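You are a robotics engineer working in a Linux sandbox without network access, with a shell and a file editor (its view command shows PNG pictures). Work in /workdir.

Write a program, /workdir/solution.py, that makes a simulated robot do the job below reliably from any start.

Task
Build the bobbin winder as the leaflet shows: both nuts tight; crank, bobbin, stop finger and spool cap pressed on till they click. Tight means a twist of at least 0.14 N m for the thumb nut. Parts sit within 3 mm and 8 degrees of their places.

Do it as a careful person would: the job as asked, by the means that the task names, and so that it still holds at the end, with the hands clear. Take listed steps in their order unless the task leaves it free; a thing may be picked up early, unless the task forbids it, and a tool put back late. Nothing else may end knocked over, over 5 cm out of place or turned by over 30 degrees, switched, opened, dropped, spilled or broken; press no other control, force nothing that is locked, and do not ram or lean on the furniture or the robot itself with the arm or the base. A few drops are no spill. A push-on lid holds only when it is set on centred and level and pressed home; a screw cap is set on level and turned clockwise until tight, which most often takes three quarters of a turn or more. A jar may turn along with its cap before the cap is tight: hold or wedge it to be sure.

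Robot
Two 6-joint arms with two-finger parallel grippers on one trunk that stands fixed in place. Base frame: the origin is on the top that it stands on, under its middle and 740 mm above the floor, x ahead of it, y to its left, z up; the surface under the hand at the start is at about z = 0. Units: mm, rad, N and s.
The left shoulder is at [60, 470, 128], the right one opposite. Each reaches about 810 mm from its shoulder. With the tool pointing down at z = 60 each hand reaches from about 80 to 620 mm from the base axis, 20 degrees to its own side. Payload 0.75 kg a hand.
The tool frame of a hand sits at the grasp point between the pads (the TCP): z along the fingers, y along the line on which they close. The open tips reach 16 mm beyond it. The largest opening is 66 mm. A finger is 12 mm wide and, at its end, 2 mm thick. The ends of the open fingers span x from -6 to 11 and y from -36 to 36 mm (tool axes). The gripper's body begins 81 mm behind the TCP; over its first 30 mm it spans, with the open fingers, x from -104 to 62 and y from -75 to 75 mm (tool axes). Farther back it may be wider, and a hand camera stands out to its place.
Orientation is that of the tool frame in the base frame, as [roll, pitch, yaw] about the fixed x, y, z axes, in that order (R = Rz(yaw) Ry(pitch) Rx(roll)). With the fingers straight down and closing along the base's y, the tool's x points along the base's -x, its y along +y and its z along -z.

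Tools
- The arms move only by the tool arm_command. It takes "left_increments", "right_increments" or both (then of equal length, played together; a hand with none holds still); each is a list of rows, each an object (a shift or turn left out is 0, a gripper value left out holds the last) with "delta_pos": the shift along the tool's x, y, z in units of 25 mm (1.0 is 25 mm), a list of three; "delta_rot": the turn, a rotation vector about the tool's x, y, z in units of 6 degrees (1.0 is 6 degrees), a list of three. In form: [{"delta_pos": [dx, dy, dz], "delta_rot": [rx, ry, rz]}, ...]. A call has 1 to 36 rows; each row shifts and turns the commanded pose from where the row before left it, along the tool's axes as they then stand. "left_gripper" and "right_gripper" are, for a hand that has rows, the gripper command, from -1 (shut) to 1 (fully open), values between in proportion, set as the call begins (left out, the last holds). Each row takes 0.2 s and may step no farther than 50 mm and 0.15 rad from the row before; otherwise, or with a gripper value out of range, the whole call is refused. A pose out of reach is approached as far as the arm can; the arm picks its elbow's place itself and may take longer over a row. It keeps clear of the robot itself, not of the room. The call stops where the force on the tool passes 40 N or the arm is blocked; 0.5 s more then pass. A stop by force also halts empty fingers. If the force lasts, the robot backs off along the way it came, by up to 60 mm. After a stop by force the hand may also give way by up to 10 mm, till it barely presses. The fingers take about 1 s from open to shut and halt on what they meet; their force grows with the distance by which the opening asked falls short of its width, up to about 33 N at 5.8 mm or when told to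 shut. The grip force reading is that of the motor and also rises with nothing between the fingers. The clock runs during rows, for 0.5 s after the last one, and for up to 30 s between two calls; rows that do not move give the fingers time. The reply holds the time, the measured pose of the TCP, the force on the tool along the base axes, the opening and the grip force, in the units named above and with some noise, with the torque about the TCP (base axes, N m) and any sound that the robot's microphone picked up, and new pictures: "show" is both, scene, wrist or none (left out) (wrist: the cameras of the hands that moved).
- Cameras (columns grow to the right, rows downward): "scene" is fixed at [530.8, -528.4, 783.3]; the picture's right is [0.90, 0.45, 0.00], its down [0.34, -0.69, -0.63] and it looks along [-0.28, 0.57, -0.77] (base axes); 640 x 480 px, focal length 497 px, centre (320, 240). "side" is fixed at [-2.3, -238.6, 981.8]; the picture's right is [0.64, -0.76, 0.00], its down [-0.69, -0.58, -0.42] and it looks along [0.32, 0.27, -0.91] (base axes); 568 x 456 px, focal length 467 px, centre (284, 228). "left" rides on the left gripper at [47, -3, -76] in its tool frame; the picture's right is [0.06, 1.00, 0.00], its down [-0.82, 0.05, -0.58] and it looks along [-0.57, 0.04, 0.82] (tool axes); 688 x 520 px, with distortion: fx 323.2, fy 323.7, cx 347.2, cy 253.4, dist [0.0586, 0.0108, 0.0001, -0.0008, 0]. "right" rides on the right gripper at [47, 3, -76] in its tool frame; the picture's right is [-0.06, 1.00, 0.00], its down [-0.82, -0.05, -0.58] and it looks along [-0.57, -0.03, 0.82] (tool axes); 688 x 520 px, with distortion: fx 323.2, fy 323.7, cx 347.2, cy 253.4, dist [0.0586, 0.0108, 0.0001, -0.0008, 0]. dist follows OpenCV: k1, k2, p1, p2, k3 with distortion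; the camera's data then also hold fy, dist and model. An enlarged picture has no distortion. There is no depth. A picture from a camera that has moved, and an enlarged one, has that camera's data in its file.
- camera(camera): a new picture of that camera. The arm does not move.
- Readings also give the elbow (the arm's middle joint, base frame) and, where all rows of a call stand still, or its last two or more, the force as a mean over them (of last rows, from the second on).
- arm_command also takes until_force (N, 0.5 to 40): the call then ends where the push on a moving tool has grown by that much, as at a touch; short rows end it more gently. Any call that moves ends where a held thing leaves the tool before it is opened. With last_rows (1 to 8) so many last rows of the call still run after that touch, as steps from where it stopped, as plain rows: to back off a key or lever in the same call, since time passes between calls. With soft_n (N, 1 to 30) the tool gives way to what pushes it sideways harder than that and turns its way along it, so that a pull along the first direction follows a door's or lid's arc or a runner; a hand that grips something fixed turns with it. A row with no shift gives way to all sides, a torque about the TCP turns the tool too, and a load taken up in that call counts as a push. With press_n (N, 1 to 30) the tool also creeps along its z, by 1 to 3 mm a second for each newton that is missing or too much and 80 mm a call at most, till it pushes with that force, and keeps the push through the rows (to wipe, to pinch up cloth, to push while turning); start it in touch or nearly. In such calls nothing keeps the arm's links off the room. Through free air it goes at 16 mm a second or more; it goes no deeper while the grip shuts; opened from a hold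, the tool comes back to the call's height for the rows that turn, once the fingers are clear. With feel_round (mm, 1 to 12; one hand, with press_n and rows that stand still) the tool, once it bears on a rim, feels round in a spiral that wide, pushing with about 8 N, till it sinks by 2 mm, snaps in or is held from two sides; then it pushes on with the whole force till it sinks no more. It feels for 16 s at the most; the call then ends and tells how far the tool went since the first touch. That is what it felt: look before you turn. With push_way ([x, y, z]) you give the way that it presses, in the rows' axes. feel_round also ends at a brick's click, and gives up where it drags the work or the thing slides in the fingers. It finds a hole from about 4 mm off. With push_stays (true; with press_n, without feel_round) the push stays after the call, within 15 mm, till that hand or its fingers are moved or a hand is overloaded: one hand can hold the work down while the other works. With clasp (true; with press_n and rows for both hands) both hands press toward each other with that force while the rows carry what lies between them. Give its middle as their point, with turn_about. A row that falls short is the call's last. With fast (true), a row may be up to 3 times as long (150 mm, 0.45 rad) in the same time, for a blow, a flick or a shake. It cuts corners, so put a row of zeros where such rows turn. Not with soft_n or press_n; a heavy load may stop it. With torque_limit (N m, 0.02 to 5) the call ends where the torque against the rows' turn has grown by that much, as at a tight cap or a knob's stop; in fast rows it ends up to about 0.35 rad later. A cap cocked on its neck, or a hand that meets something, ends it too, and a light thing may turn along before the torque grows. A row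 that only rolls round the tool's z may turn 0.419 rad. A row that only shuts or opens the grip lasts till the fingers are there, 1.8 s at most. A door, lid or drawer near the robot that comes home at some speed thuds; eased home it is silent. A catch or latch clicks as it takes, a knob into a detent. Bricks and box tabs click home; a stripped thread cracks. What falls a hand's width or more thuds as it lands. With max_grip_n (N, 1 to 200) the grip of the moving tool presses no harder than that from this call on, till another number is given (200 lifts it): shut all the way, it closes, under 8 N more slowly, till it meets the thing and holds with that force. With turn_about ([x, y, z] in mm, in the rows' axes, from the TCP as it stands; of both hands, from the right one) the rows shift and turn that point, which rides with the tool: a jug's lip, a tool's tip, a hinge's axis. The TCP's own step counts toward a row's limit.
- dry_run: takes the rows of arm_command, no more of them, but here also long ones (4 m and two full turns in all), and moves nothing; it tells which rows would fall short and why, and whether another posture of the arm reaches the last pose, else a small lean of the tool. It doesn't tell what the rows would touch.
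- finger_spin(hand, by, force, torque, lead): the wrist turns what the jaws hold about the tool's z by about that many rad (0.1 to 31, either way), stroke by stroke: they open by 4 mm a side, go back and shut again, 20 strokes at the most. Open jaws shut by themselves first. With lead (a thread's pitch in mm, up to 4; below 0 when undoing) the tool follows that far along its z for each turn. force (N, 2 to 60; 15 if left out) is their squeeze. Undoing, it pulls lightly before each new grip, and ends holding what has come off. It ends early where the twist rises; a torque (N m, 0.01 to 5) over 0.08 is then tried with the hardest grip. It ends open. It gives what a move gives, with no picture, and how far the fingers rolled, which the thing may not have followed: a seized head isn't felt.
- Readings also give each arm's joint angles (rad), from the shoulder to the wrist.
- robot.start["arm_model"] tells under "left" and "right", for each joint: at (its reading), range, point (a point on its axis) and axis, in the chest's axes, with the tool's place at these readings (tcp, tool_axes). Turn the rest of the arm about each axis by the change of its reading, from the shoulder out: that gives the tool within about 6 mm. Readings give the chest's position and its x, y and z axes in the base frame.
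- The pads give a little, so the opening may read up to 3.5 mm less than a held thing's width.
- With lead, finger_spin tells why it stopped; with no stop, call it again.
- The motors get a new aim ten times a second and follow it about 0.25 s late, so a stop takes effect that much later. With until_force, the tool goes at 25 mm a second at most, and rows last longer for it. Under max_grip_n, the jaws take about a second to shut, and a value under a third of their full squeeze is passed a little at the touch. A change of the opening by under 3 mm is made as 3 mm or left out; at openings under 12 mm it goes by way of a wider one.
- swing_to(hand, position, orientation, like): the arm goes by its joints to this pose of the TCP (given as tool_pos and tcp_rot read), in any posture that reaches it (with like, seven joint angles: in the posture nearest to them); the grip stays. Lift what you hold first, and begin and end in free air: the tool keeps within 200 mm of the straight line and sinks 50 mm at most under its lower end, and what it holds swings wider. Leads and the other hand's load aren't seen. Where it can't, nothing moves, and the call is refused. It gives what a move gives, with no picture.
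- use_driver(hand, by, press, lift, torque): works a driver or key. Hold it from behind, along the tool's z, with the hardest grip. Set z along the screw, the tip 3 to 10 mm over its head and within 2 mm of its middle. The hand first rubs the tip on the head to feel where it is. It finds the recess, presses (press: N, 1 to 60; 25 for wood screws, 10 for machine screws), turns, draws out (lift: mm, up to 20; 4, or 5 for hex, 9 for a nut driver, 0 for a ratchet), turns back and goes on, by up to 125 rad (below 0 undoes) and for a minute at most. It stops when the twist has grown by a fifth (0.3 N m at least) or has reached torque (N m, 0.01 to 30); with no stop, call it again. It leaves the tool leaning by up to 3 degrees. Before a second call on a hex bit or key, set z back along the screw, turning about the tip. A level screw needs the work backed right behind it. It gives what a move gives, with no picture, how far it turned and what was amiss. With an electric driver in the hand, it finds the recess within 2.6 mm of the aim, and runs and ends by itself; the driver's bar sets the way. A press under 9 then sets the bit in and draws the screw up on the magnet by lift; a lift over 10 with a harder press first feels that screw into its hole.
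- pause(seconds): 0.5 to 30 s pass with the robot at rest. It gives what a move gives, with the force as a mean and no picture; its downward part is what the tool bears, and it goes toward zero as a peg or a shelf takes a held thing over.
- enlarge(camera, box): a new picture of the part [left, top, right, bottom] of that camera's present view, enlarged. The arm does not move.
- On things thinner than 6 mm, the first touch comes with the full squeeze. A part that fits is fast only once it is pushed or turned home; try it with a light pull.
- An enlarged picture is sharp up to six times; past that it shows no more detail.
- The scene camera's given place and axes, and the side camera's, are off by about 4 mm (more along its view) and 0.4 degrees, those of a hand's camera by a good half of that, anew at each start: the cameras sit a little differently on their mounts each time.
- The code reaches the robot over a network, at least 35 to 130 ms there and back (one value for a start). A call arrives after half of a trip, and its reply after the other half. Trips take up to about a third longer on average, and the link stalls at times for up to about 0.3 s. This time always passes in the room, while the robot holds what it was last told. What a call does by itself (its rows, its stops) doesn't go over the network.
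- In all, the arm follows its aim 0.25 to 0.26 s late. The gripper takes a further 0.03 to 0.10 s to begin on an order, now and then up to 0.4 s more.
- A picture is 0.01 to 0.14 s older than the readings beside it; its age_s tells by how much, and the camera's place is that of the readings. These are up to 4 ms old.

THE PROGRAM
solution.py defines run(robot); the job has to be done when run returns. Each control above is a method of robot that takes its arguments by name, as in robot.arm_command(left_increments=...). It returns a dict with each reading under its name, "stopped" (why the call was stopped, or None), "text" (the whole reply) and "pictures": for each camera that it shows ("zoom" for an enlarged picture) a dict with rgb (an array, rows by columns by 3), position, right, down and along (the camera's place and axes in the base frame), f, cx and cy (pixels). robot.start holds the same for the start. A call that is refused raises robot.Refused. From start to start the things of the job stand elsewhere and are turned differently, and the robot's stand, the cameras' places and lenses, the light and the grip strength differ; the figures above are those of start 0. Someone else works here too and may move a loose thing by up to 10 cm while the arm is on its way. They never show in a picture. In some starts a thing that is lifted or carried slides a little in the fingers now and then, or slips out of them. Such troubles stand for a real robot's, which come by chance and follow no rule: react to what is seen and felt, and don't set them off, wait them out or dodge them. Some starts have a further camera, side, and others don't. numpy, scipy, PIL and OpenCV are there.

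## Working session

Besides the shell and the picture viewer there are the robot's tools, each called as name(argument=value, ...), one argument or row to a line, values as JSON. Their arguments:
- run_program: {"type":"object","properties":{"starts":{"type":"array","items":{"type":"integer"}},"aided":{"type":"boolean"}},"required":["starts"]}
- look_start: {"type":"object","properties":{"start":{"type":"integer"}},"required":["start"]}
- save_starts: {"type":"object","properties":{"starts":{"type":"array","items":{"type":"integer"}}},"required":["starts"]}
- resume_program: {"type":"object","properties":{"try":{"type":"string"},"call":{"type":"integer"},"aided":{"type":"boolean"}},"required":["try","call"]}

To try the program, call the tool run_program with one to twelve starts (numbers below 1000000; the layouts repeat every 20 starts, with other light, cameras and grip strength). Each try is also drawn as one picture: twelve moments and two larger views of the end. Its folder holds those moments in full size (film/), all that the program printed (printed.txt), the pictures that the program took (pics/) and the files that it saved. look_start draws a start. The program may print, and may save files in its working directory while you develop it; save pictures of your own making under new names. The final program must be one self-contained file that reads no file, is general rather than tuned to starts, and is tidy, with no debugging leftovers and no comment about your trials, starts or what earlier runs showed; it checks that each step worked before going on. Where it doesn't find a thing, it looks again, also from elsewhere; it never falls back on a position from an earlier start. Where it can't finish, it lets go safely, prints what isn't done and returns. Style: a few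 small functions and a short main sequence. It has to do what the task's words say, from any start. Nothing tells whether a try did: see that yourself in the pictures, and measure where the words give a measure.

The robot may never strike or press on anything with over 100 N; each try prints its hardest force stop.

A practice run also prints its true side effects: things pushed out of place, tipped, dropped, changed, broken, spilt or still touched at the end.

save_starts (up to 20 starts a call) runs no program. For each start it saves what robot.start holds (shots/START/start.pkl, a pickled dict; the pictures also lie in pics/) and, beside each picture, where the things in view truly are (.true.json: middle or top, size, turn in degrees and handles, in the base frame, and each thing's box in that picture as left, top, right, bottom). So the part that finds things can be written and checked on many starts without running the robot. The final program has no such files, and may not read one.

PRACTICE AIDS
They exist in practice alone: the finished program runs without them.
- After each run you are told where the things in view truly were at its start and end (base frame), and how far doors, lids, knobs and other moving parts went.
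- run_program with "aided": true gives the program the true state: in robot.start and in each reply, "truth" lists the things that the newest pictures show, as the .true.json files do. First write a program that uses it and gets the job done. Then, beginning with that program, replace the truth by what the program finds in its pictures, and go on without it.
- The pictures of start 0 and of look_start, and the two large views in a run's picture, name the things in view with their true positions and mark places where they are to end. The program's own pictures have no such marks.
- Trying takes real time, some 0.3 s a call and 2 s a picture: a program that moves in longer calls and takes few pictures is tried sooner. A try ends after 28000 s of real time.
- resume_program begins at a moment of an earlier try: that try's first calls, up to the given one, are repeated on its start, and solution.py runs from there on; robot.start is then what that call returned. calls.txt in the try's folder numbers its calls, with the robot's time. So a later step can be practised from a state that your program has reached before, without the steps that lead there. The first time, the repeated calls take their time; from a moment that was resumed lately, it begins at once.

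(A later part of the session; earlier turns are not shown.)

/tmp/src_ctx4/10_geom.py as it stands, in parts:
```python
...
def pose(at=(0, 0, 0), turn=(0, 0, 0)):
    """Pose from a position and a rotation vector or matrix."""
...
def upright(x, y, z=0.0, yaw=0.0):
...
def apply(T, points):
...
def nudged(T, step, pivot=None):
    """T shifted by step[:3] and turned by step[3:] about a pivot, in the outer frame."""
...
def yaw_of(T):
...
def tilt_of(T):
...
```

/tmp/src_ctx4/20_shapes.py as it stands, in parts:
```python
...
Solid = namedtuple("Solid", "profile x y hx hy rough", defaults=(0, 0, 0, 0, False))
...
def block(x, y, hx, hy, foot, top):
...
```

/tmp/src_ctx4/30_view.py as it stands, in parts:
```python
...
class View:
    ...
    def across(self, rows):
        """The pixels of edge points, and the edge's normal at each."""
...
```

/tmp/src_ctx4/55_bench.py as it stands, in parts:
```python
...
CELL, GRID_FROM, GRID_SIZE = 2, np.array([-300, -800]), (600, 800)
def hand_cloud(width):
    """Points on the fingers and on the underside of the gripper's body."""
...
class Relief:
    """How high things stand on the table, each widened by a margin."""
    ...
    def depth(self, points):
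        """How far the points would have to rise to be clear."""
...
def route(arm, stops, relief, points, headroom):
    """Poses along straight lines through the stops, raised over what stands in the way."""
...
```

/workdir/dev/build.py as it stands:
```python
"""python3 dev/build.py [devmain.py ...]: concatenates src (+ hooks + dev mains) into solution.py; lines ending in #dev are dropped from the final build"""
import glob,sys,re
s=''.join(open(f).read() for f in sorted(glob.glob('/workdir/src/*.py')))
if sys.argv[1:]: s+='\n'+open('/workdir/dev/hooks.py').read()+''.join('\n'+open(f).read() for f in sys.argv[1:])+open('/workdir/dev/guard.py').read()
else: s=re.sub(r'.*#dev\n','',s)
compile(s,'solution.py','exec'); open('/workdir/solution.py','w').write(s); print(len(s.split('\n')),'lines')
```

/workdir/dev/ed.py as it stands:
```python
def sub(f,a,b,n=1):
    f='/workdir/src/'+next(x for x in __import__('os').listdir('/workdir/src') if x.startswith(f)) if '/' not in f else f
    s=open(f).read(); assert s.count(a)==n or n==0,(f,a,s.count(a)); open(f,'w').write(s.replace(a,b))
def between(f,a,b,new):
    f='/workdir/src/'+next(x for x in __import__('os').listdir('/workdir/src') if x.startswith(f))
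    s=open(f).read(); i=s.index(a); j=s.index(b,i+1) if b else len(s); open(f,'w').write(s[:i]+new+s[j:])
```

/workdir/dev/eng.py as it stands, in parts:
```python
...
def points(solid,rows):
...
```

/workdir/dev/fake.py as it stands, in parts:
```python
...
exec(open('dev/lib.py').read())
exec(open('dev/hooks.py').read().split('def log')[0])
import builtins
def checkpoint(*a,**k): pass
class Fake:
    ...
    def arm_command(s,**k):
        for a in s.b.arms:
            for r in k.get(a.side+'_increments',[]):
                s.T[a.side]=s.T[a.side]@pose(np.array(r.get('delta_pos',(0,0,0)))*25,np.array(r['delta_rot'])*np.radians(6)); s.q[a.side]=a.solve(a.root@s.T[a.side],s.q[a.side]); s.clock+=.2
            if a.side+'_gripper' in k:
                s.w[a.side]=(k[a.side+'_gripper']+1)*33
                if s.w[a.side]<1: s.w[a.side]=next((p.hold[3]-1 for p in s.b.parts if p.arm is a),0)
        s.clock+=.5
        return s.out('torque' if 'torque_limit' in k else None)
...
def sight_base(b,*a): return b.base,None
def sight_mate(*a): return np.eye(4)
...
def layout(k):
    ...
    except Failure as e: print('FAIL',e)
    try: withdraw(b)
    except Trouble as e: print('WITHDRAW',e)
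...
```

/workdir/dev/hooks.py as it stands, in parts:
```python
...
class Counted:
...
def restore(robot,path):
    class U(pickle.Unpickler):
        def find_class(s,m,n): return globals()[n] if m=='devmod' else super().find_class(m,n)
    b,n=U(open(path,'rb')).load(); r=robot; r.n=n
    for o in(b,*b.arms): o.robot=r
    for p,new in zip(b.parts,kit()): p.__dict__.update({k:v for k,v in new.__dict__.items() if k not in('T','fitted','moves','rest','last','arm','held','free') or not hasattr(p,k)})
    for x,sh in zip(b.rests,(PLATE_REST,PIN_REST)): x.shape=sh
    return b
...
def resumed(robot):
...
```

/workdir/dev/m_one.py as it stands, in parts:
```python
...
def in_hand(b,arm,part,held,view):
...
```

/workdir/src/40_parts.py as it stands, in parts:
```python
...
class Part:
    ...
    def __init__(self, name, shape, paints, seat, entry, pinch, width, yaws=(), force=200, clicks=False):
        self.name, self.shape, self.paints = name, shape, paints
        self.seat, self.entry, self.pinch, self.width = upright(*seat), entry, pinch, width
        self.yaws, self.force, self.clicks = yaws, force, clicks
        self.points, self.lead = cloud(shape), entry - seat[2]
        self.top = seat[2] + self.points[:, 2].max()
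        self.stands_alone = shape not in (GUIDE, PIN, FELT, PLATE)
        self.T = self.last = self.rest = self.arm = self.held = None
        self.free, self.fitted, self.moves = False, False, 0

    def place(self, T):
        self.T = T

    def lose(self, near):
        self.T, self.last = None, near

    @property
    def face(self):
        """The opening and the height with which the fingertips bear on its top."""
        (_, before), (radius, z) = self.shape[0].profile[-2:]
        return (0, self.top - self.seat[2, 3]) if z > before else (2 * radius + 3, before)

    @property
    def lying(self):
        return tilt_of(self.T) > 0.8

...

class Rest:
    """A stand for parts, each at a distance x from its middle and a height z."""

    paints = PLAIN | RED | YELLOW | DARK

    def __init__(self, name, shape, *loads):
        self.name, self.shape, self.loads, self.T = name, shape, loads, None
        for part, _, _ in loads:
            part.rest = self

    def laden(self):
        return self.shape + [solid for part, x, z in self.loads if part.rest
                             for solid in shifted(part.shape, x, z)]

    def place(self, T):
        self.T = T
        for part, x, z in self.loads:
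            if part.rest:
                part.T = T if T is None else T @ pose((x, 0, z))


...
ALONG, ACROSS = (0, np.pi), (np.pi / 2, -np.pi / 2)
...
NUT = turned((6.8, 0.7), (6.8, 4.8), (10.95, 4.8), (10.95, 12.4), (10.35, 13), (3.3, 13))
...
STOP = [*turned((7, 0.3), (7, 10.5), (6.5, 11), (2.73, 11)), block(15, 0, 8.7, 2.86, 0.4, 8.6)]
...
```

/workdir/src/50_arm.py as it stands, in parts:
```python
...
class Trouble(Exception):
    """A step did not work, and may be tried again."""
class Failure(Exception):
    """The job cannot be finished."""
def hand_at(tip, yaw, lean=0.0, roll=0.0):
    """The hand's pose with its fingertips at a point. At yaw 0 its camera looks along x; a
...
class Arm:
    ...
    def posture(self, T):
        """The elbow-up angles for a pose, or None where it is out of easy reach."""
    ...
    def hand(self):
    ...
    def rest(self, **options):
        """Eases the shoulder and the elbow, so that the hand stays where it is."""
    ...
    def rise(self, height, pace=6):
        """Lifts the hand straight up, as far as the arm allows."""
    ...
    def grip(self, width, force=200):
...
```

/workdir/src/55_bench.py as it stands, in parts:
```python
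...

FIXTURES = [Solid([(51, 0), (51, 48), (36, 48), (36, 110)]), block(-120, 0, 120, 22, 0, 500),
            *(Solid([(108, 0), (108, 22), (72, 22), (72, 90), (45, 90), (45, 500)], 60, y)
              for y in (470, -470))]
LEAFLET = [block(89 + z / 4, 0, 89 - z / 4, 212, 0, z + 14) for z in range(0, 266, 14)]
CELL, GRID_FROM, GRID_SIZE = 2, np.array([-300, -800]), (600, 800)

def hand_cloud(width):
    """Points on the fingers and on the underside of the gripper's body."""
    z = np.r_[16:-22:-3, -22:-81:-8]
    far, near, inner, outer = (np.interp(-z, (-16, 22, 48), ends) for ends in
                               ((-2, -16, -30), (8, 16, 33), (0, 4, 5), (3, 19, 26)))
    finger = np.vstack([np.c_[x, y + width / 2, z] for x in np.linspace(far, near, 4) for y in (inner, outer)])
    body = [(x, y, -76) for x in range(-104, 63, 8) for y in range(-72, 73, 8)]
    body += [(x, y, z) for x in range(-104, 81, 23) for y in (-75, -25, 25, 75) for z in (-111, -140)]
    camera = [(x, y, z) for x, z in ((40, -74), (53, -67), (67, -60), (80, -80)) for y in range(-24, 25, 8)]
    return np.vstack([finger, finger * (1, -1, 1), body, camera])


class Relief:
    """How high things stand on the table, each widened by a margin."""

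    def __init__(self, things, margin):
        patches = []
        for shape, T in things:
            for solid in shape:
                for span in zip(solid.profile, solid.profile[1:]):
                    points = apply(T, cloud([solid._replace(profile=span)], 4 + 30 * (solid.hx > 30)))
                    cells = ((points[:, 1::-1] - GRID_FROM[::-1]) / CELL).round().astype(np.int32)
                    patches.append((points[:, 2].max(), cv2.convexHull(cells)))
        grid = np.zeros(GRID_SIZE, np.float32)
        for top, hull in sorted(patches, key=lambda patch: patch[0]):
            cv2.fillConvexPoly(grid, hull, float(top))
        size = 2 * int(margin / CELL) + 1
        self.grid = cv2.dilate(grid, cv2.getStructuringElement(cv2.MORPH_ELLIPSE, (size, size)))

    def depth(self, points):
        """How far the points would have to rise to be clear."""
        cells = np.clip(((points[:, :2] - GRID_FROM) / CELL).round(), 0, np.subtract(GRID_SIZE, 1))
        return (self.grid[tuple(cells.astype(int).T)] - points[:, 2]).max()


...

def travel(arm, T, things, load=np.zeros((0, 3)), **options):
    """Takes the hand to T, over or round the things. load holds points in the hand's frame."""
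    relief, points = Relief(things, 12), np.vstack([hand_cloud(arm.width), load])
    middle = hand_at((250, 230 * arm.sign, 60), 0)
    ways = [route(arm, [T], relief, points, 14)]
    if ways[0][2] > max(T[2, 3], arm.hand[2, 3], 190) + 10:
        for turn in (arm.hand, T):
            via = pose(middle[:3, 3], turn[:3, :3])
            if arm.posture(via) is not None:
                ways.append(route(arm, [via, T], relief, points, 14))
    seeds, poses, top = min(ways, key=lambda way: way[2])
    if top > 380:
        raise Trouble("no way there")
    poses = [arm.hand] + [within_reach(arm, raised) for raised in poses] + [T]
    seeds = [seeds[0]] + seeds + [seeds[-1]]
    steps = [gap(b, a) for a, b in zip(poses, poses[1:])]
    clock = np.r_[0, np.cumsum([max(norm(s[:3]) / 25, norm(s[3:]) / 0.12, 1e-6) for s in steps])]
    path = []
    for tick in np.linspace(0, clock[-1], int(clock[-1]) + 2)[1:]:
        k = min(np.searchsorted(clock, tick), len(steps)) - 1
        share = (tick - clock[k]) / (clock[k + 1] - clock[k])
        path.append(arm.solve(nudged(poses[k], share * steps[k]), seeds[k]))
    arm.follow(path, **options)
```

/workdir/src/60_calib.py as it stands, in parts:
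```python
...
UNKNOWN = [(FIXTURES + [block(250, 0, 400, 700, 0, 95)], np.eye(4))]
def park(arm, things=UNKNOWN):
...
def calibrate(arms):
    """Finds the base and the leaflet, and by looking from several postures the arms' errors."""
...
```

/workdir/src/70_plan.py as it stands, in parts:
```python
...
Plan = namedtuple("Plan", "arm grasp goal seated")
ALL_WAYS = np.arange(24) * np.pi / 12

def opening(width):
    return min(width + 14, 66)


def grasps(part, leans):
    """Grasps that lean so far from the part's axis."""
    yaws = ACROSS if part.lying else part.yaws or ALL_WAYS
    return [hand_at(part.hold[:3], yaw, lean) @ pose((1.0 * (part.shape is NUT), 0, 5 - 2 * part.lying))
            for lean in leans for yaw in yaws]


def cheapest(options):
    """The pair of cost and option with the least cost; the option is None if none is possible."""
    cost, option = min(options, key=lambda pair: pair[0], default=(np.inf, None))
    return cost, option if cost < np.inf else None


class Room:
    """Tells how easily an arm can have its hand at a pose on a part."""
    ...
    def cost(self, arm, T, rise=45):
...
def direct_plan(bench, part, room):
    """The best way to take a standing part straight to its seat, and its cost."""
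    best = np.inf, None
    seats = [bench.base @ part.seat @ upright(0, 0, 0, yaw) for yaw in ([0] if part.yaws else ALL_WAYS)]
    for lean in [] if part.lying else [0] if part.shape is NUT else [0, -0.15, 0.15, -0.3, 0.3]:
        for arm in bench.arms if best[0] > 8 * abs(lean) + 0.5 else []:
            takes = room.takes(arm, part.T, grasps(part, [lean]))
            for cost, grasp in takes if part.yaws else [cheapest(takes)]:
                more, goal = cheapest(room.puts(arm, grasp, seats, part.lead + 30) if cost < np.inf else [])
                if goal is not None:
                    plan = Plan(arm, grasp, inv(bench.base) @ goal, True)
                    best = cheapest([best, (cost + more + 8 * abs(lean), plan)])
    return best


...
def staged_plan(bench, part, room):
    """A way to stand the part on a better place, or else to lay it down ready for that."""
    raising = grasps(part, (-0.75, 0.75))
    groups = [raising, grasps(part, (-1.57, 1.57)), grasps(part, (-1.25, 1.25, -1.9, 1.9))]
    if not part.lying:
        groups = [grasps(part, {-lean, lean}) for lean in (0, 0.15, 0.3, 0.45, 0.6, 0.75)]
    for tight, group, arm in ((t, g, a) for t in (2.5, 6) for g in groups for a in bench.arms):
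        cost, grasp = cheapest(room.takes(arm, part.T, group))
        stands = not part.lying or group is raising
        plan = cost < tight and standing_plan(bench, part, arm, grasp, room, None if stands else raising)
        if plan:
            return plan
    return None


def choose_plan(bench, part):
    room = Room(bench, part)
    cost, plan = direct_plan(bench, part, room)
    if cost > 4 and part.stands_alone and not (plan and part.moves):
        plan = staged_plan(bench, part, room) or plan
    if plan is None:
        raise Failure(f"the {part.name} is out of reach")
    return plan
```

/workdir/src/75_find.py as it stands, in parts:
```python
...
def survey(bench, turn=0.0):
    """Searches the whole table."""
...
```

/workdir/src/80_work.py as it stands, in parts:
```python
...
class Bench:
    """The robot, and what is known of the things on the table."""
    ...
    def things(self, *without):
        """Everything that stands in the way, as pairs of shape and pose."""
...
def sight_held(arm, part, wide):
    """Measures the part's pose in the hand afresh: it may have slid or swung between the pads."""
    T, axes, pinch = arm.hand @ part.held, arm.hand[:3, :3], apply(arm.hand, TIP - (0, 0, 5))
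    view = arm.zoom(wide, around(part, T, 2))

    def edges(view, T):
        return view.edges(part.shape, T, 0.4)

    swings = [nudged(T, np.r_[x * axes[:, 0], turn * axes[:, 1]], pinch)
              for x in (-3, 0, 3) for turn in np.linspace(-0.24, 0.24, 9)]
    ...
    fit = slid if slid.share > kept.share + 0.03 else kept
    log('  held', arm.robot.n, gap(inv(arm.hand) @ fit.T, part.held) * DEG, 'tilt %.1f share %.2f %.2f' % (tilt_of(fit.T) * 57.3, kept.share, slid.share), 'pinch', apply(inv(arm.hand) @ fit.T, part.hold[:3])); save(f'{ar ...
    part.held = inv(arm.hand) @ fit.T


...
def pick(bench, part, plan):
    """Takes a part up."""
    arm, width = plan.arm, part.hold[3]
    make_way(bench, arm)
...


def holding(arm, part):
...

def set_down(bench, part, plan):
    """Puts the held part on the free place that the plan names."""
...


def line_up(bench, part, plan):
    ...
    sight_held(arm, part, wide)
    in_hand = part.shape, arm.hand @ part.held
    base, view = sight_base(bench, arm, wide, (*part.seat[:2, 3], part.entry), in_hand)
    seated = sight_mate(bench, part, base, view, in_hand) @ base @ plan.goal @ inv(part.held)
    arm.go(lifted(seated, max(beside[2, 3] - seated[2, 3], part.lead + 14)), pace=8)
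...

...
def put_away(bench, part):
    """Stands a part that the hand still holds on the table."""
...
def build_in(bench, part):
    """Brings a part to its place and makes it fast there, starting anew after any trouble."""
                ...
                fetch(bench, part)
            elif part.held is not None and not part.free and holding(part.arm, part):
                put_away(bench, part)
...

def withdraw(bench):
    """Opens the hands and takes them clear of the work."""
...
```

View /tmp/m.png

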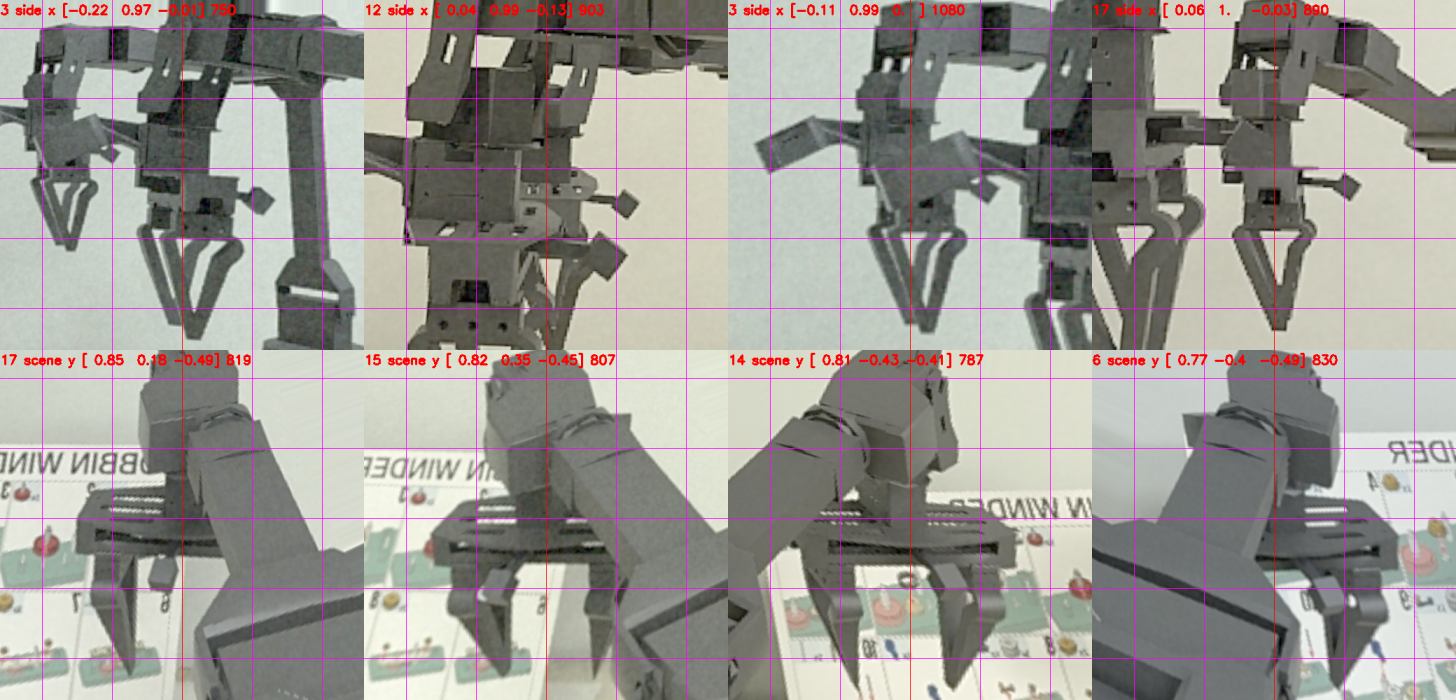

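```bash
cd /workdir; export OMP_NUM_THREADS=1; python3 - <<'E'
exec(open('dev/ed.py').read())
between('55','FIXTURES =','LEAFLET =','''FIXTURES = [Solid([(51, 0), (51, 48), (47, 48), (47, 65), (34, 65), (34, 105)]),
            *(Solid([(20, 0), (20, z + 20)], 24 - 0.3 * z) for z in range(100, 520, 20)),
            *(Solid([(108, 0), (108, 22), (72, 22), (72, 90), (45, 90), (45, 500)], 60, y)
              for y in (470, -470))]
''')
between('55','    body = [(x, y, -76)','class Relief','''    body = [(x, y, z) for back, front, half, z, count in BODY
            for x in np.linspace(back, front, count) for y in np.linspace(-half, half, 2 * count)]
    return np.vstack([finger, finger * (1, -1, 1), body])


''')
sub('55','CELL, GRID_FROM','''# Layers of the gripper's body: back, front, half width, place along the tool, points across.
BODY = [(42, 68, 14, -64, 4), (-28, 40, 75, -78, 12), (-28, 40, 75, -108, 3), (-110, -28, 26, -95, 10),
        (-110, 38, 26, -138, 3), (-38, 38, 38, -180, 2), (-38, 38, 38, -230, 2)]
CELL, GRID_FROM''')
between('55','def travel(','    poses = [arm.hand] +','''def best_route(arm, T, things, points):
    """The lowest route to T, straight or by the middle of the arm's side, with all the margin it can have."""
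    vias = [pose((250, 230 * arm.sign, 76), turn[:3, :3]) for turn in (arm.hand, T)]
    vias = [via for via in vias if arm.posture(via) is not None]
    for margin in (12, 6, 0):
        relief = Relief(things, margin)
        ways = [route(arm, [T], relief, points, 14)]
        if ways[0][2] > max(T[2, 3], arm.hand[2, 3], 190) + 10:
            ways += [route(arm, [via, T], relief, points, 14) for via in vias]
        seeds, poses, top = min(ways, key=lambda way: way[2])
        if top < max(T[2, 3] + 50, arm.hand[2, 3] + 50, 300):
            return seeds, poses
    raise Trouble("no way there")


def travel(arm, T, things, load=np.zeros((0, 3)), **options):
    """Takes the hand to T, over or round the things. load holds points in the hand's frame."""
    seeds, poses = best_route(arm, T, things, np.vstack([hand_cloud(arm.width), load]))
''')
sub('70','''def grasps(part, leans):
    """Grasps that lean so far from the part's axis."""
    yaws = ACROSS if part.lying else part.yaws or ALL_WAYS
''','''def grasps(part, leans, skews=(0,)):
    """Grasps that lean so far from the part's axis, and are turned so far from its best sides."""
    yaws = ACROSS if part.lying else [yaw + skew for yaw in part.yaws for skew in skews] or ALL_WAYS
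''')
sub('70','''        groups = [grasps(part, {-lean, lean}) for lean in (0, 0.15, 0.3, 0.45, 0.6, 0.75)]
''','''        groups = [grasps(part, {-lean, lean}, skews)
                  for lean in (0, 0.15, 0.3, 0.45, 0.6, 0.75) for skews in ([0], [-0.4, 0.4])]
''')
E
(python3 -W ignore dev/fake.py 0 1 2 3 4 5 6 7 8 9 > /tmp/f1.txt 2>&1 &  python3 -W ignore dev/fake.py 10 11 12 13 14 15 16 17 18 19 > /tmp/f2.txt 2>&1; wait); cat /tmp/f1.txt /tmp/f2.txt | grep -v '^[a-z ]*: ' | awk '/TROUBLE/{t++; if(t>2) next} /layout/{t=0} {if(t<=2||/FAIL|WITH|calls/)print}' | grep -v 'crank.*lean 43\|calls' | cut -c1-150
```

```text
layout 0 [220.24 -17.32]
    PLAN spool cap right 431 seated yaw 95 75 lean 9
layout 1 [266.37  30.73]
    PLAN thumb nut right 167 [180.  80.   0.] yaw 46 45 lean -0
    PLAN bobbin right 245 seated yaw 254 270 lean 9
    PLAN spool cap right 452 [160.  20.   0.] yaw 34 75 lean -0
layout 2 [ 231.26 -119.43]
    PLAN spindle left 66 [140. -80.   0.] yaw 306 285 lean -0
    PLAN bobbin left 241 seated yaw 294 285 lean 9
layout 3 [271.66 -68.01]
layout 4 [175.8   30.49]
    PLAN thumb nut right 112 [ 140. -220.    0.] yaw 45 75 lean 9
    PLAN crank right 274 [ 240. -160.    9.] yaw 57 177 lean 90
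    PLAN spool cap right 471 seated yaw 296 270 lean 17
layout 5 [269.33 -68.07]
layout 6 [171.2  -18.05]
layout 7 [274.9   33.39]
    PLAN thumb nut right 167 [180.  60.   0.] yaw 37 90 lean -0
    PLAN stop finger right 330 seated yaw 113 0 lean 9
    PLAN spool cap left 452 seated yaw 308 300 lean 17
layout 8 [124.99 -66.84]
    PLAN thumb nut right 171 [ 160. -240.    0.] yaw 21 75 lean 9
    PLAN crank right 278 [ 280. -340.    9.] yaw 75 75 lean 90
layout 9 [218.62 -71.86]
    PLAN drive wheel right 0 seated yaw 217 60 lean 9
    PLAN spindle left 68 [300. -60.   0.] yaw 309 30 lean -0
    PLAN spindle right 89 seated yaw 30 90 lean 17
layout 10 [270.05  31.39]
    PLAN thumb nut right 167 [180.  60.   0.] yaw 41 90 lean -0
    PLAN spool cap left 452 seated yaw 305 300 lean 17
layout 11 [218.02  31.01]
    PLAN spool cap left 429 seated yaw 280 300 lean 17
layout 12 [271.93 -69.69]
layout 13 [217.71 -18.98]
    PLAN spool cap right 430 seated yaw 52 75 lean 9
layout 14 [167.32  30.15]
FAIL the stop finger is out of reach
layout 15 [222.96 -17.04]
    PLAN idler hub left 22 seated yaw 75 270 lean 9
    PLAN crank right 254 [ 280. -300.    9.] yaw 22 112 lean 90
    PLAN spool cap right 452 seated yaw 37 75 lean 9
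layout 16 [213.96  80.9 ]
    PLAN thumb nut right 167 [120. 100.   0.] yaw 54 90 lean -0
    PLAN crank left 276 [360. 180.   9.] yaw 323 263 lean 109
    PLAN stop finger left 353 seated yaw 128 0 lean 9
    PLAN spool cap right 473 [360.  40.   0.] yaw 42 270 lean -0
layout 17 [220.    80.95]
    PLAN thumb nut right 167 [120. 100.   0.] yaw 53 90 lean -0
    PLAN crank left 276 [420. 100.   9.] yaw 42 222 lean 90
    PLAN stop finger left 353 seated yaw 29 0 lean 17
    PLAN spool cap right 473 [120. 100.   0.] yaw 47 90 lean -0
layout 18 [222.04 -21.8 ]
    PLAN spindle left 68 [300. 220.   0.] yaw 334 315 lean -0
    PLAN spindle left 89 seated yaw 315 270 lean 9
    PLAN crank right 275 [ 160. -240.    9.] yaw 35 95 lean 90
    PLAN spool cap right 472 seated yaw 20 75 lean 9
layout 19 [269.9   27.43]
    PLAN thumb nut right 112 [ 360. -100.    0.] yaw 40 60 lean 17
    PLAN spool cap right 454 [180.  80.   0.] yaw 16 90 lean -0
```

```bash
cd /workdir; export OMP_NUM_THREADS=1; cat > /tmp/a.py <<'E'
__name__='x'
exec(open('dev/fake.py').read())
b=layout(14)
for p in b.parts[:9]: p.fitted=True
p=b.parts[9]; print(p.T[:3,3],yaw_of(p.T)*57.3)
room=Room(b,p)
for lean in(0,-.15,.15,-.3,.3,-.6,.6):
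  for g in grasps(p,[lean],(0,-.4,.4)):
    T=p.T@g; P=apply(T,room.points); r=room.reliefs[0]
    d=[r.depth(P[k:k+1]) for k in range(len(P))]; k=np.argmax(d)
    print(lean,'%.0f'%((yaw_of(T)*57.3+180)%360),'%.0f'%d[k],P[k].round(),room.points[k].round(),[a.posture(T) is not None for a in b.arms])
E
python3 -W ignore /tmp/a.py
```

```text
[93.41  4.48  0.  ] -86.00633487977656
0 274 9 [ 20. -25.  96.] [-22. -75. -78.] [False, True]
0 251 24 [13. -0. 96.] [-28. -75. -78.] [True, True]
0 297 24 [12. -2. 96.] [ 34. -75. -78.] [True, True]
0 94 9 [16. 30. 96.] [-28.  75. -78.] [True, False]
0 71 24 [14.  5. 96.] [ 28.  75. -78.] [True, True]
0 117 24 [13. -2. 96.] [-28.  75. -78.] [True, True]
-0.15 274 12 [17. 25. 93.] [ 15. -75. -78.] [False, True]
-0.15 251 9 [114.   4.   7.] [ 9. 20. 10.] [True, True]
-0.15 297 49 [ 7. 10. 91.] [ 34. -75. -78.] [True, True]
-0.15 94 12 [ 20. -26.  93.] [ 15.  75. -78.] [True, False]
-0.15 71 29 [  8. -13.  91.] [ 34.  75. -78.] [True, True]
-0.15 117 10 [145. -11.  59.] [ 32. -39. -46.] [True, True]
0.15 274 12 [ 20. -26.  93.] [ -9. -75. -78.] [False, True]
0.15 251 29 [  8. -13.  91.] [-28. -75. -78.] [True, True]
0.15 297 11 [147. -13.  59.] [-29.  39. -46.] [True, True]
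0.15 94 13 [16. 31. 92.] [-16.  75. -78.] [True, False]
0.15 71 19 [ 15.   7. 101.] [ 40.  75. -78.] [True, True]
0.15 117 49 [ 7.  9. 91.] [-28.  75. -78.] [True, True]
-0.3 274 13 [17. 26. 92.] [  3. -75. -78.] [False, True]
-0.3 251 10 [114.   4.   6.] [ 9. 20. 10.] [True, True]
-0.3 297 53 [ 6. 10. 87.] [ 21. -75. -78.] [True, True]
-0.3 94 13 [ 20. -27.  92.] [  3.  75. -78.] [True, False]
-0.3 71 33 [  8. -13.  87.] [ 21.  75. -78.] [True, True]
-0.3 117 23 [144. -12.  47.] [ 26. -37. -38.] [True, True]
0.3 274 13 [ 20. -27.  92.] [  3. -75. -78.] [True, True]
0.3 251 33 [  8. -13.  87.] [-16. -75. -78.] [True, True]
0.3 297 24 [145. -15.  46.] [-25.  37. -38.] [True, True]
0.3 94 13 [17. 25. 92.] [  3.  75. -78.] [True, False]
0.3 71 10 [114.   5.   6.] [ -4. -20.  10.] [True, True]
0.3 117 53 [ 7. 10. 87.] [-16.  75. -78.] [True, True]
-0.6 274 11 [16. 29. 94.] [-22. -75. -78.] [False, False]
-0.6 251 24 [149.  45.  38.] [ 32.  39. -46.] [True, True]
-0.6 297 53 [ 8.  6. 87.] [ -9. -75. -78.] [True, True]
-0.6 94 13 [153. -52.  74.] [ 15. -55. -78.] [False, False]
-0.6 71 36 [  8. -14.  84.] [ -3.  75. -78.] [False, True]
-0.6 117 35 [148. -21.  34.] [ 26. -37. -38.] [True, True]
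0.6 274 13 [153. -52.  74.] [ -9.  55. -78.] [False, True]
0.6 251 36 [  8. -14.  84.] [  9. -75. -78.] [False, True]
0.6 297 37 [149. -24.  32.] [-25.  37. -38.] [True, True]
0.6 94 10 [17. 29. 95.] [ 28.  75. -78.] [False, False]
0.6 71 26 [150.  47.  36.] [-29. -39. -46.] [True, True]
0.6 117 56 [ 6. 11. 84.] [  9.  75. -78.] [True, True]
```

```bash
cd /workdir; export OMP_NUM_THREADS=1; python3 - <<'E'
exec(open('dev/ed.py').read())
sub('55','(34, 65), (34, 105)]),','(34, 65), (34, 85)]), block(0, 0, 21, 21, 0, 105),')
sub('70','min(width + 14, 66)','width + 11')
sub('70','[0], [-0.4, 0.4])]','[0], [-0.4, -0.2, 0.2, 0.4])]')
E
cat > /tmp/a.py <<'E'
__name__='x'
exec(open('dev/fake.py').read())
b=layout(14)
for p in b.parts[:9]: p.fitted=True
p=b.parts[9]; T0=p.T
for dx in(-8,-4,0,4,8):
  for dyaw in(-.1,0,.1):
    p.T=pose((dx,0,0))@T0@upright(0,0,0,dyaw)
    try: pl=choose_plan(b,p); print(dx,dyaw,pl.arm.side,pl.seated,'yaw %.0f lean %.0f'%((yaw_of(p.T @ pl.grasp) * 57.3 + 180) % 360,180 - tilt_of(pl.grasp) * 57.3),'cost %.1f'%Room(b,p).cost(pl.arm,p.T@pl.grasp))
    except Failure as e: print(dx,dyaw,e)
E
python3 -W ignore /tmp/a.py
```

```text
-8 -0.1 right False yaw 65 lean 17 cost 3.8
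-8 0 right False yaw 71 lean 17 cost 3.8
-8 0.1 right False yaw 77 lean 26 cost 3.8
-4 -0.1 right False yaw 245 lean 17 cost 4.1
-4 0 right False yaw 117 lean 17 cost 4.0
-4 0.1 the stop finger is out of reach
0 -0.1 the stop finger is out of reach
0 0 the stop finger is out of reach
0 0.1 the stop finger is out of reach
4 -0.1 the stop finger is out of reach
4 0 the stop finger is out of reach
4 0.1 the stop finger is out of reach
8 -0.1 the stop finger is out of reach
8 0 the stop finger is out of reach
8 0.1 the stop finger is out of reach
```

```bash
cd /workdir; export OMP_NUM_THREADS=1; python3 - <<'E'
exec(open('dev/ed.py').read())
between('40','''    @property
    def hold(self):''','class Rest','\n')
sub('40','self.T = self.last = self.rest = self.arm = self.held = None','self.T = self.last = self.rest = self.arm = self.hold = self.held = None')
between('70','def grasps(','def cheapest','''def holds(part):
    """The ways in which the fingers can pinch a part as it now lies, the best first."""
    if part.lying:
        return [Hold((33.1, 0, 19), 14.2, ACROSS)]
    usual = Hold((0, 0, part.pinch), part.width, part.yaws or ALL_WAYS)
    return [usual, Hold((8.35, 0, part.pinch), 30.7, ACROSS)] if part.shape is STOP else [usual]


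def grasps(part, leans):
    """Grasps that lean so far from the part's axis."""
    deeper = pose((1.0 * (part.shape is NUT), 0, 5 - 2 * part.lying))
    return [hand_at(part.hold.point, yaw, lean) @ deeper for lean in leans for yaw in part.hold.yaws]


''')
sub('70','ALL_WAYS =','Hold = namedtuple("Hold", "point width yaws")\nALL_WAYS =')
sub('70','''        groups = [grasps(part, {-lean, lean}, skews)
                  for lean in (0, 0.15, 0.3, 0.45, 0.6, 0.75) for skews in ([0], [-0.4, -0.2, 0.2, 0.4])]
''','''        groups = [grasps(part, {-lean, lean}) for lean in (0, 0.15, 0.3, 0.45, 0.6, 0.75)]
''')
between('70','def choose_plan',None,'''def choose_plan(bench, part):
    for rank, hold in enumerate(holds(part)):
        part.hold = hold
        room = Room(bench, part)
        cost, plan = (np.inf, None) if rank or part.lying else direct_plan(bench, part, room)
        if cost > 4 and part.stands_alone and not (plan and part.moves):
            plan = staged_plan(bench, part, room) or plan
        if plan:
            return plan
    raise Failure(f"the {part.name} is out of reach")
''')
sub('70','[] if part.lying else [0] if','[0] if')
for f in('70','80'): sub(f,'part.hold[3]','part.hold.width',0)
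sub('80','part.hold[:3]','part.hold.point',0)
sub('dev/fake.py','p.hold[3]','p.hold.width')
sub('dev/hooks.py',"'held','free')","'held','free','hold')")
E
python3 -W ignore /tmp/a.py
cat > dev/t_plan.py <<'E'
"""random displacements of each part by up to 100 mm: is there a plan?"""
__name__='x'
exec(open('dev/fake.py').read())
rng=np.random.default_rng(int(sys.argv[1])); bad=n=0
def log(*a): pass
for k in map(int,sys.argv[2:]):
  for rep in range(2):
    b=layout(k)
    for p in b.parts:
        T0=p.T
        if not p.rest:
            R=Relief(b.things(p),12)
            for _ in range(50):
                a=rng.uniform(0,6.3); T=nudged(T0,np.r_[np.array([np.cos(a),np.sin(a),0])*rng.uniform(60,100),0,0,rng.uniform(-.5,.5)])
                if R.depth(apply(T,p.points)*(1,1,0))<=0 and -30<T[0,3]<520 and abs(T[1,3])<560: p.T=T; break
        at=p.T[:2,3].round(); n+=1
        try:
            import io,contextlib
            with contextlib.redirect_stdout(io.StringIO()) as o: build_in(b,p)
            if o.getvalue(): print(k,at,o.getvalue().split('\n')[0])
        except Failure as e: print(k,'FAIL',at,e,o.getvalue().split('\n')[0],flush=True); bad+=1; p.fitted=True; p.arm=None
print(bad,'of',n)
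E
(python3 -W ignore dev/t_plan.py 1 0 1 2 3 4 5 6 7 8 9 > /tmp/f1.txt 2>&1 &  python3 -W ignore dev/t_plan.py 2 10 11 12 13 14 15 16 17 18 19 > /tmp/f2.txt 2>&1; wait); cat /tmp/f1.txt /tmp/f2.txt
```

```text
-8 -0.1 right False yaw 358 lean 9 cost 1.0
-8 0 right False yaw 4 lean 9 cost 1.0
-8 0.1 right False yaw 10 lean 9 cost 1.0
-4 -0.1 right False yaw 358 lean 9 cost 0.3
-4 0 right False yaw 4 lean 9 cost 1.0
-4 0.1 right False yaw 10 lean 9 cost 1.0
0 -0.1 right False yaw 358 lean 9 cost 1.0
0 0 right False yaw 4 lean 9 cost 4.0
0 0.1 right False yaw 10 lean 9 cost 4.0
4 -0.1 right False yaw 358 lean 9 cost 1.0
4 0 the stop finger is out of reach
4 0.1 the stop finger is out of reach
8 -0.1 right False yaw 358 lean -0 cost 3.9
8 0 right False yaw 4 lean -0 cost 3.8
8 0.1 the stop finger is out of reach
Still running in the background as job /tmp/bash_jobs.1000/e3689299bf32 (pid 5680).
```

```bash
cd /workdir; export OMP_NUM_THREADS=1; cat /tmp/f1.txt /tmp/f2.txt; cat > /tmp/a.py <<'E'
__name__='x'
exec(open('dev/fake.py').read())
b=layout(14)
for p in b.parts[:9]: p.fitted=True
p=b.parts[9]; p.T=pose((4,0,0))@p.T; p.hold=holds(p)[1]
room=Room(b,p)
for lean in(0,-.15,.15,-.3,.3):
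  for g in grasps(p,[lean]):
    T=p.T@g; P=apply(T,room.points); r=room.reliefs[0]
    d=[r.depth(P[k:k+1]) for k in range(len(P))]; k=np.argmax(d)
    print(lean,'%.0f'%((yaw_of(T)*57.3+180)%360),'%.0f'%d[k],P[k].round(),room.points[k].round(),[a.posture(T) is not None for a in b.arms])
E
python3 -W ignore /tmp/a.py
```

```text
0 of 300
19 [481.  77.] thumb nut: out of reach
0 of 300
0 4 3 [ 33. -10.  82.] [ 68.  -2. -64.] [True, True]
0 184 107 [-16.   9. 113.] [-110.  -21.  -95.] [True, True]
-0.15 4 33 [ 23. -15.  72.] [ 68.  -6. -64.] [True, True]
-0.15 184 31 [  1.   7. 129.] [-110.  -18.  -95.] [True, True]
0.15 4 5 [146. -47.  82.] [-30. -47. -70.] [True, True]
0.15 184 165 [-31.  10.  95.] [-110.  -23.  -95.] [True, True]
-0.3 4 60 [13. -4. 60.] [ 68.   6. -64.] [True, True]
-0.3 184 34 [146. -47.  53.] [ 32.  46. -46.] [True, True]
0.3 4 35 [148. -47.  52.] [-29. -46. -46.] [True, True]
0.3 184 225 [-42.  10.  75.] [-110.  -23.  -95.] [True, True]
```

```bash
cd /workdir; export OMP_NUM_THREADS=1; python3 - <<'E'
exec(open('dev/ed.py').read())
sub('70','for lean in (0, 0.15, 0.3, 0.45, 0.6, 0.75)]','for lean in (0, 0.08, 0.15, 0.3, 0.45, 0.6, 0.75)]')
between('80','def withdraw(',None,'''def withdraw(bench, arm):
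    """Lets go of what the hand holds and takes it clear of the work."""
    for part in bench.parts:
        if part.arm is arm and in_hand(part):
            put_away(bench, part)
    if not arm.parked:
        arm.rest()
        arm.grip(min(arm.width + 10, 66))
        arm.rise(40)
        park(arm, UNKNOWN if bench.base is None else bench.things() + UNKNOWN)


def build(bench):
    if bench.base is not None: return [build_in(bench, part) or checkpoint(bench, str(k)) for k, part in enumerate(bench.parts) if not part.fitted]  #dev
    for arm in bench.arms:
        park(arm)
    bench.base, bench.leaflet = calibrate(bench.arms)
    survey(bench)
    checkpoint(bench, 'found')  #dev
    for part in bench.parts:
        build_in(bench, part)
        checkpoint(bench, str(bench.parts.index(part)))  #dev


def attempt(step, bench, *arguments):
    try:
        step(bench, *arguments)
    except (Trouble, Failure, bench.robot.Refused) as reason:
        print("Stopped:", reason)
        log('FAILED', bench.robot.n, reason)  #dev


def run(robot):
    robot = Counted(robot)  #dev
    bench = Bench(robot)
    bench = resumed(robot) or bench  #dev
    attempt(build, bench)
    for arm in bench.arms:
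        attempt(withdraw, bench, arm)
    left = [part.name for part in bench.parts if not part.fitted]
    print("Not fitted: " + ", ".join(left) if left else "The bobbin winder is built.")
    log('END', robot.clock)  #dev
''')
sub('80','''            elif part.held is not None and not part.free and holding(part.arm, part):''','''            elif in_hand(part):''')
sub('80','''def set_down(''','''def in_hand(part):
    return part.held is not None and not part.free and holding(part.arm, part)


def set_down(''')
sub('80','''    in_hand = part.shape, arm.hand @ part.held
    base, view = sight_base(bench, arm, wide, (*part.seat[:2, 3], part.entry), in_hand)
    seated = sight_mate(bench, part, base, view, in_hand) @''','''    hiding = part.shape, arm.hand @ part.held
    base, view = sight_base(bench, arm, wide, (*part.seat[:2, 3], part.entry), hiding)
    seated = sight_mate(bench, part, base, view, hiding) @''')
sub('dev/fake.py','withdraw(b)','[withdraw(b,a) for a in b.arms]')
E
python3 -W ignore dev/fake.py 14 | tail -5; python3 dev/build.py; python3 dev/build.py dev/m_none.py; cat dev/resume.txt
```

```text
layout 14 [167.32  30.15]
    PLAN crank right 253 [  60. -200.    0.] yaw 46 240 lean 43
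    PLAN stop finger right 307 [60. 80.  0.] yaw 4 90 lean 5
    PLAN spool cap right 450 seated yaw 229 75 lean 17
  calls 488 clock 630 cpu 22
1658 lines
1755 lines
```

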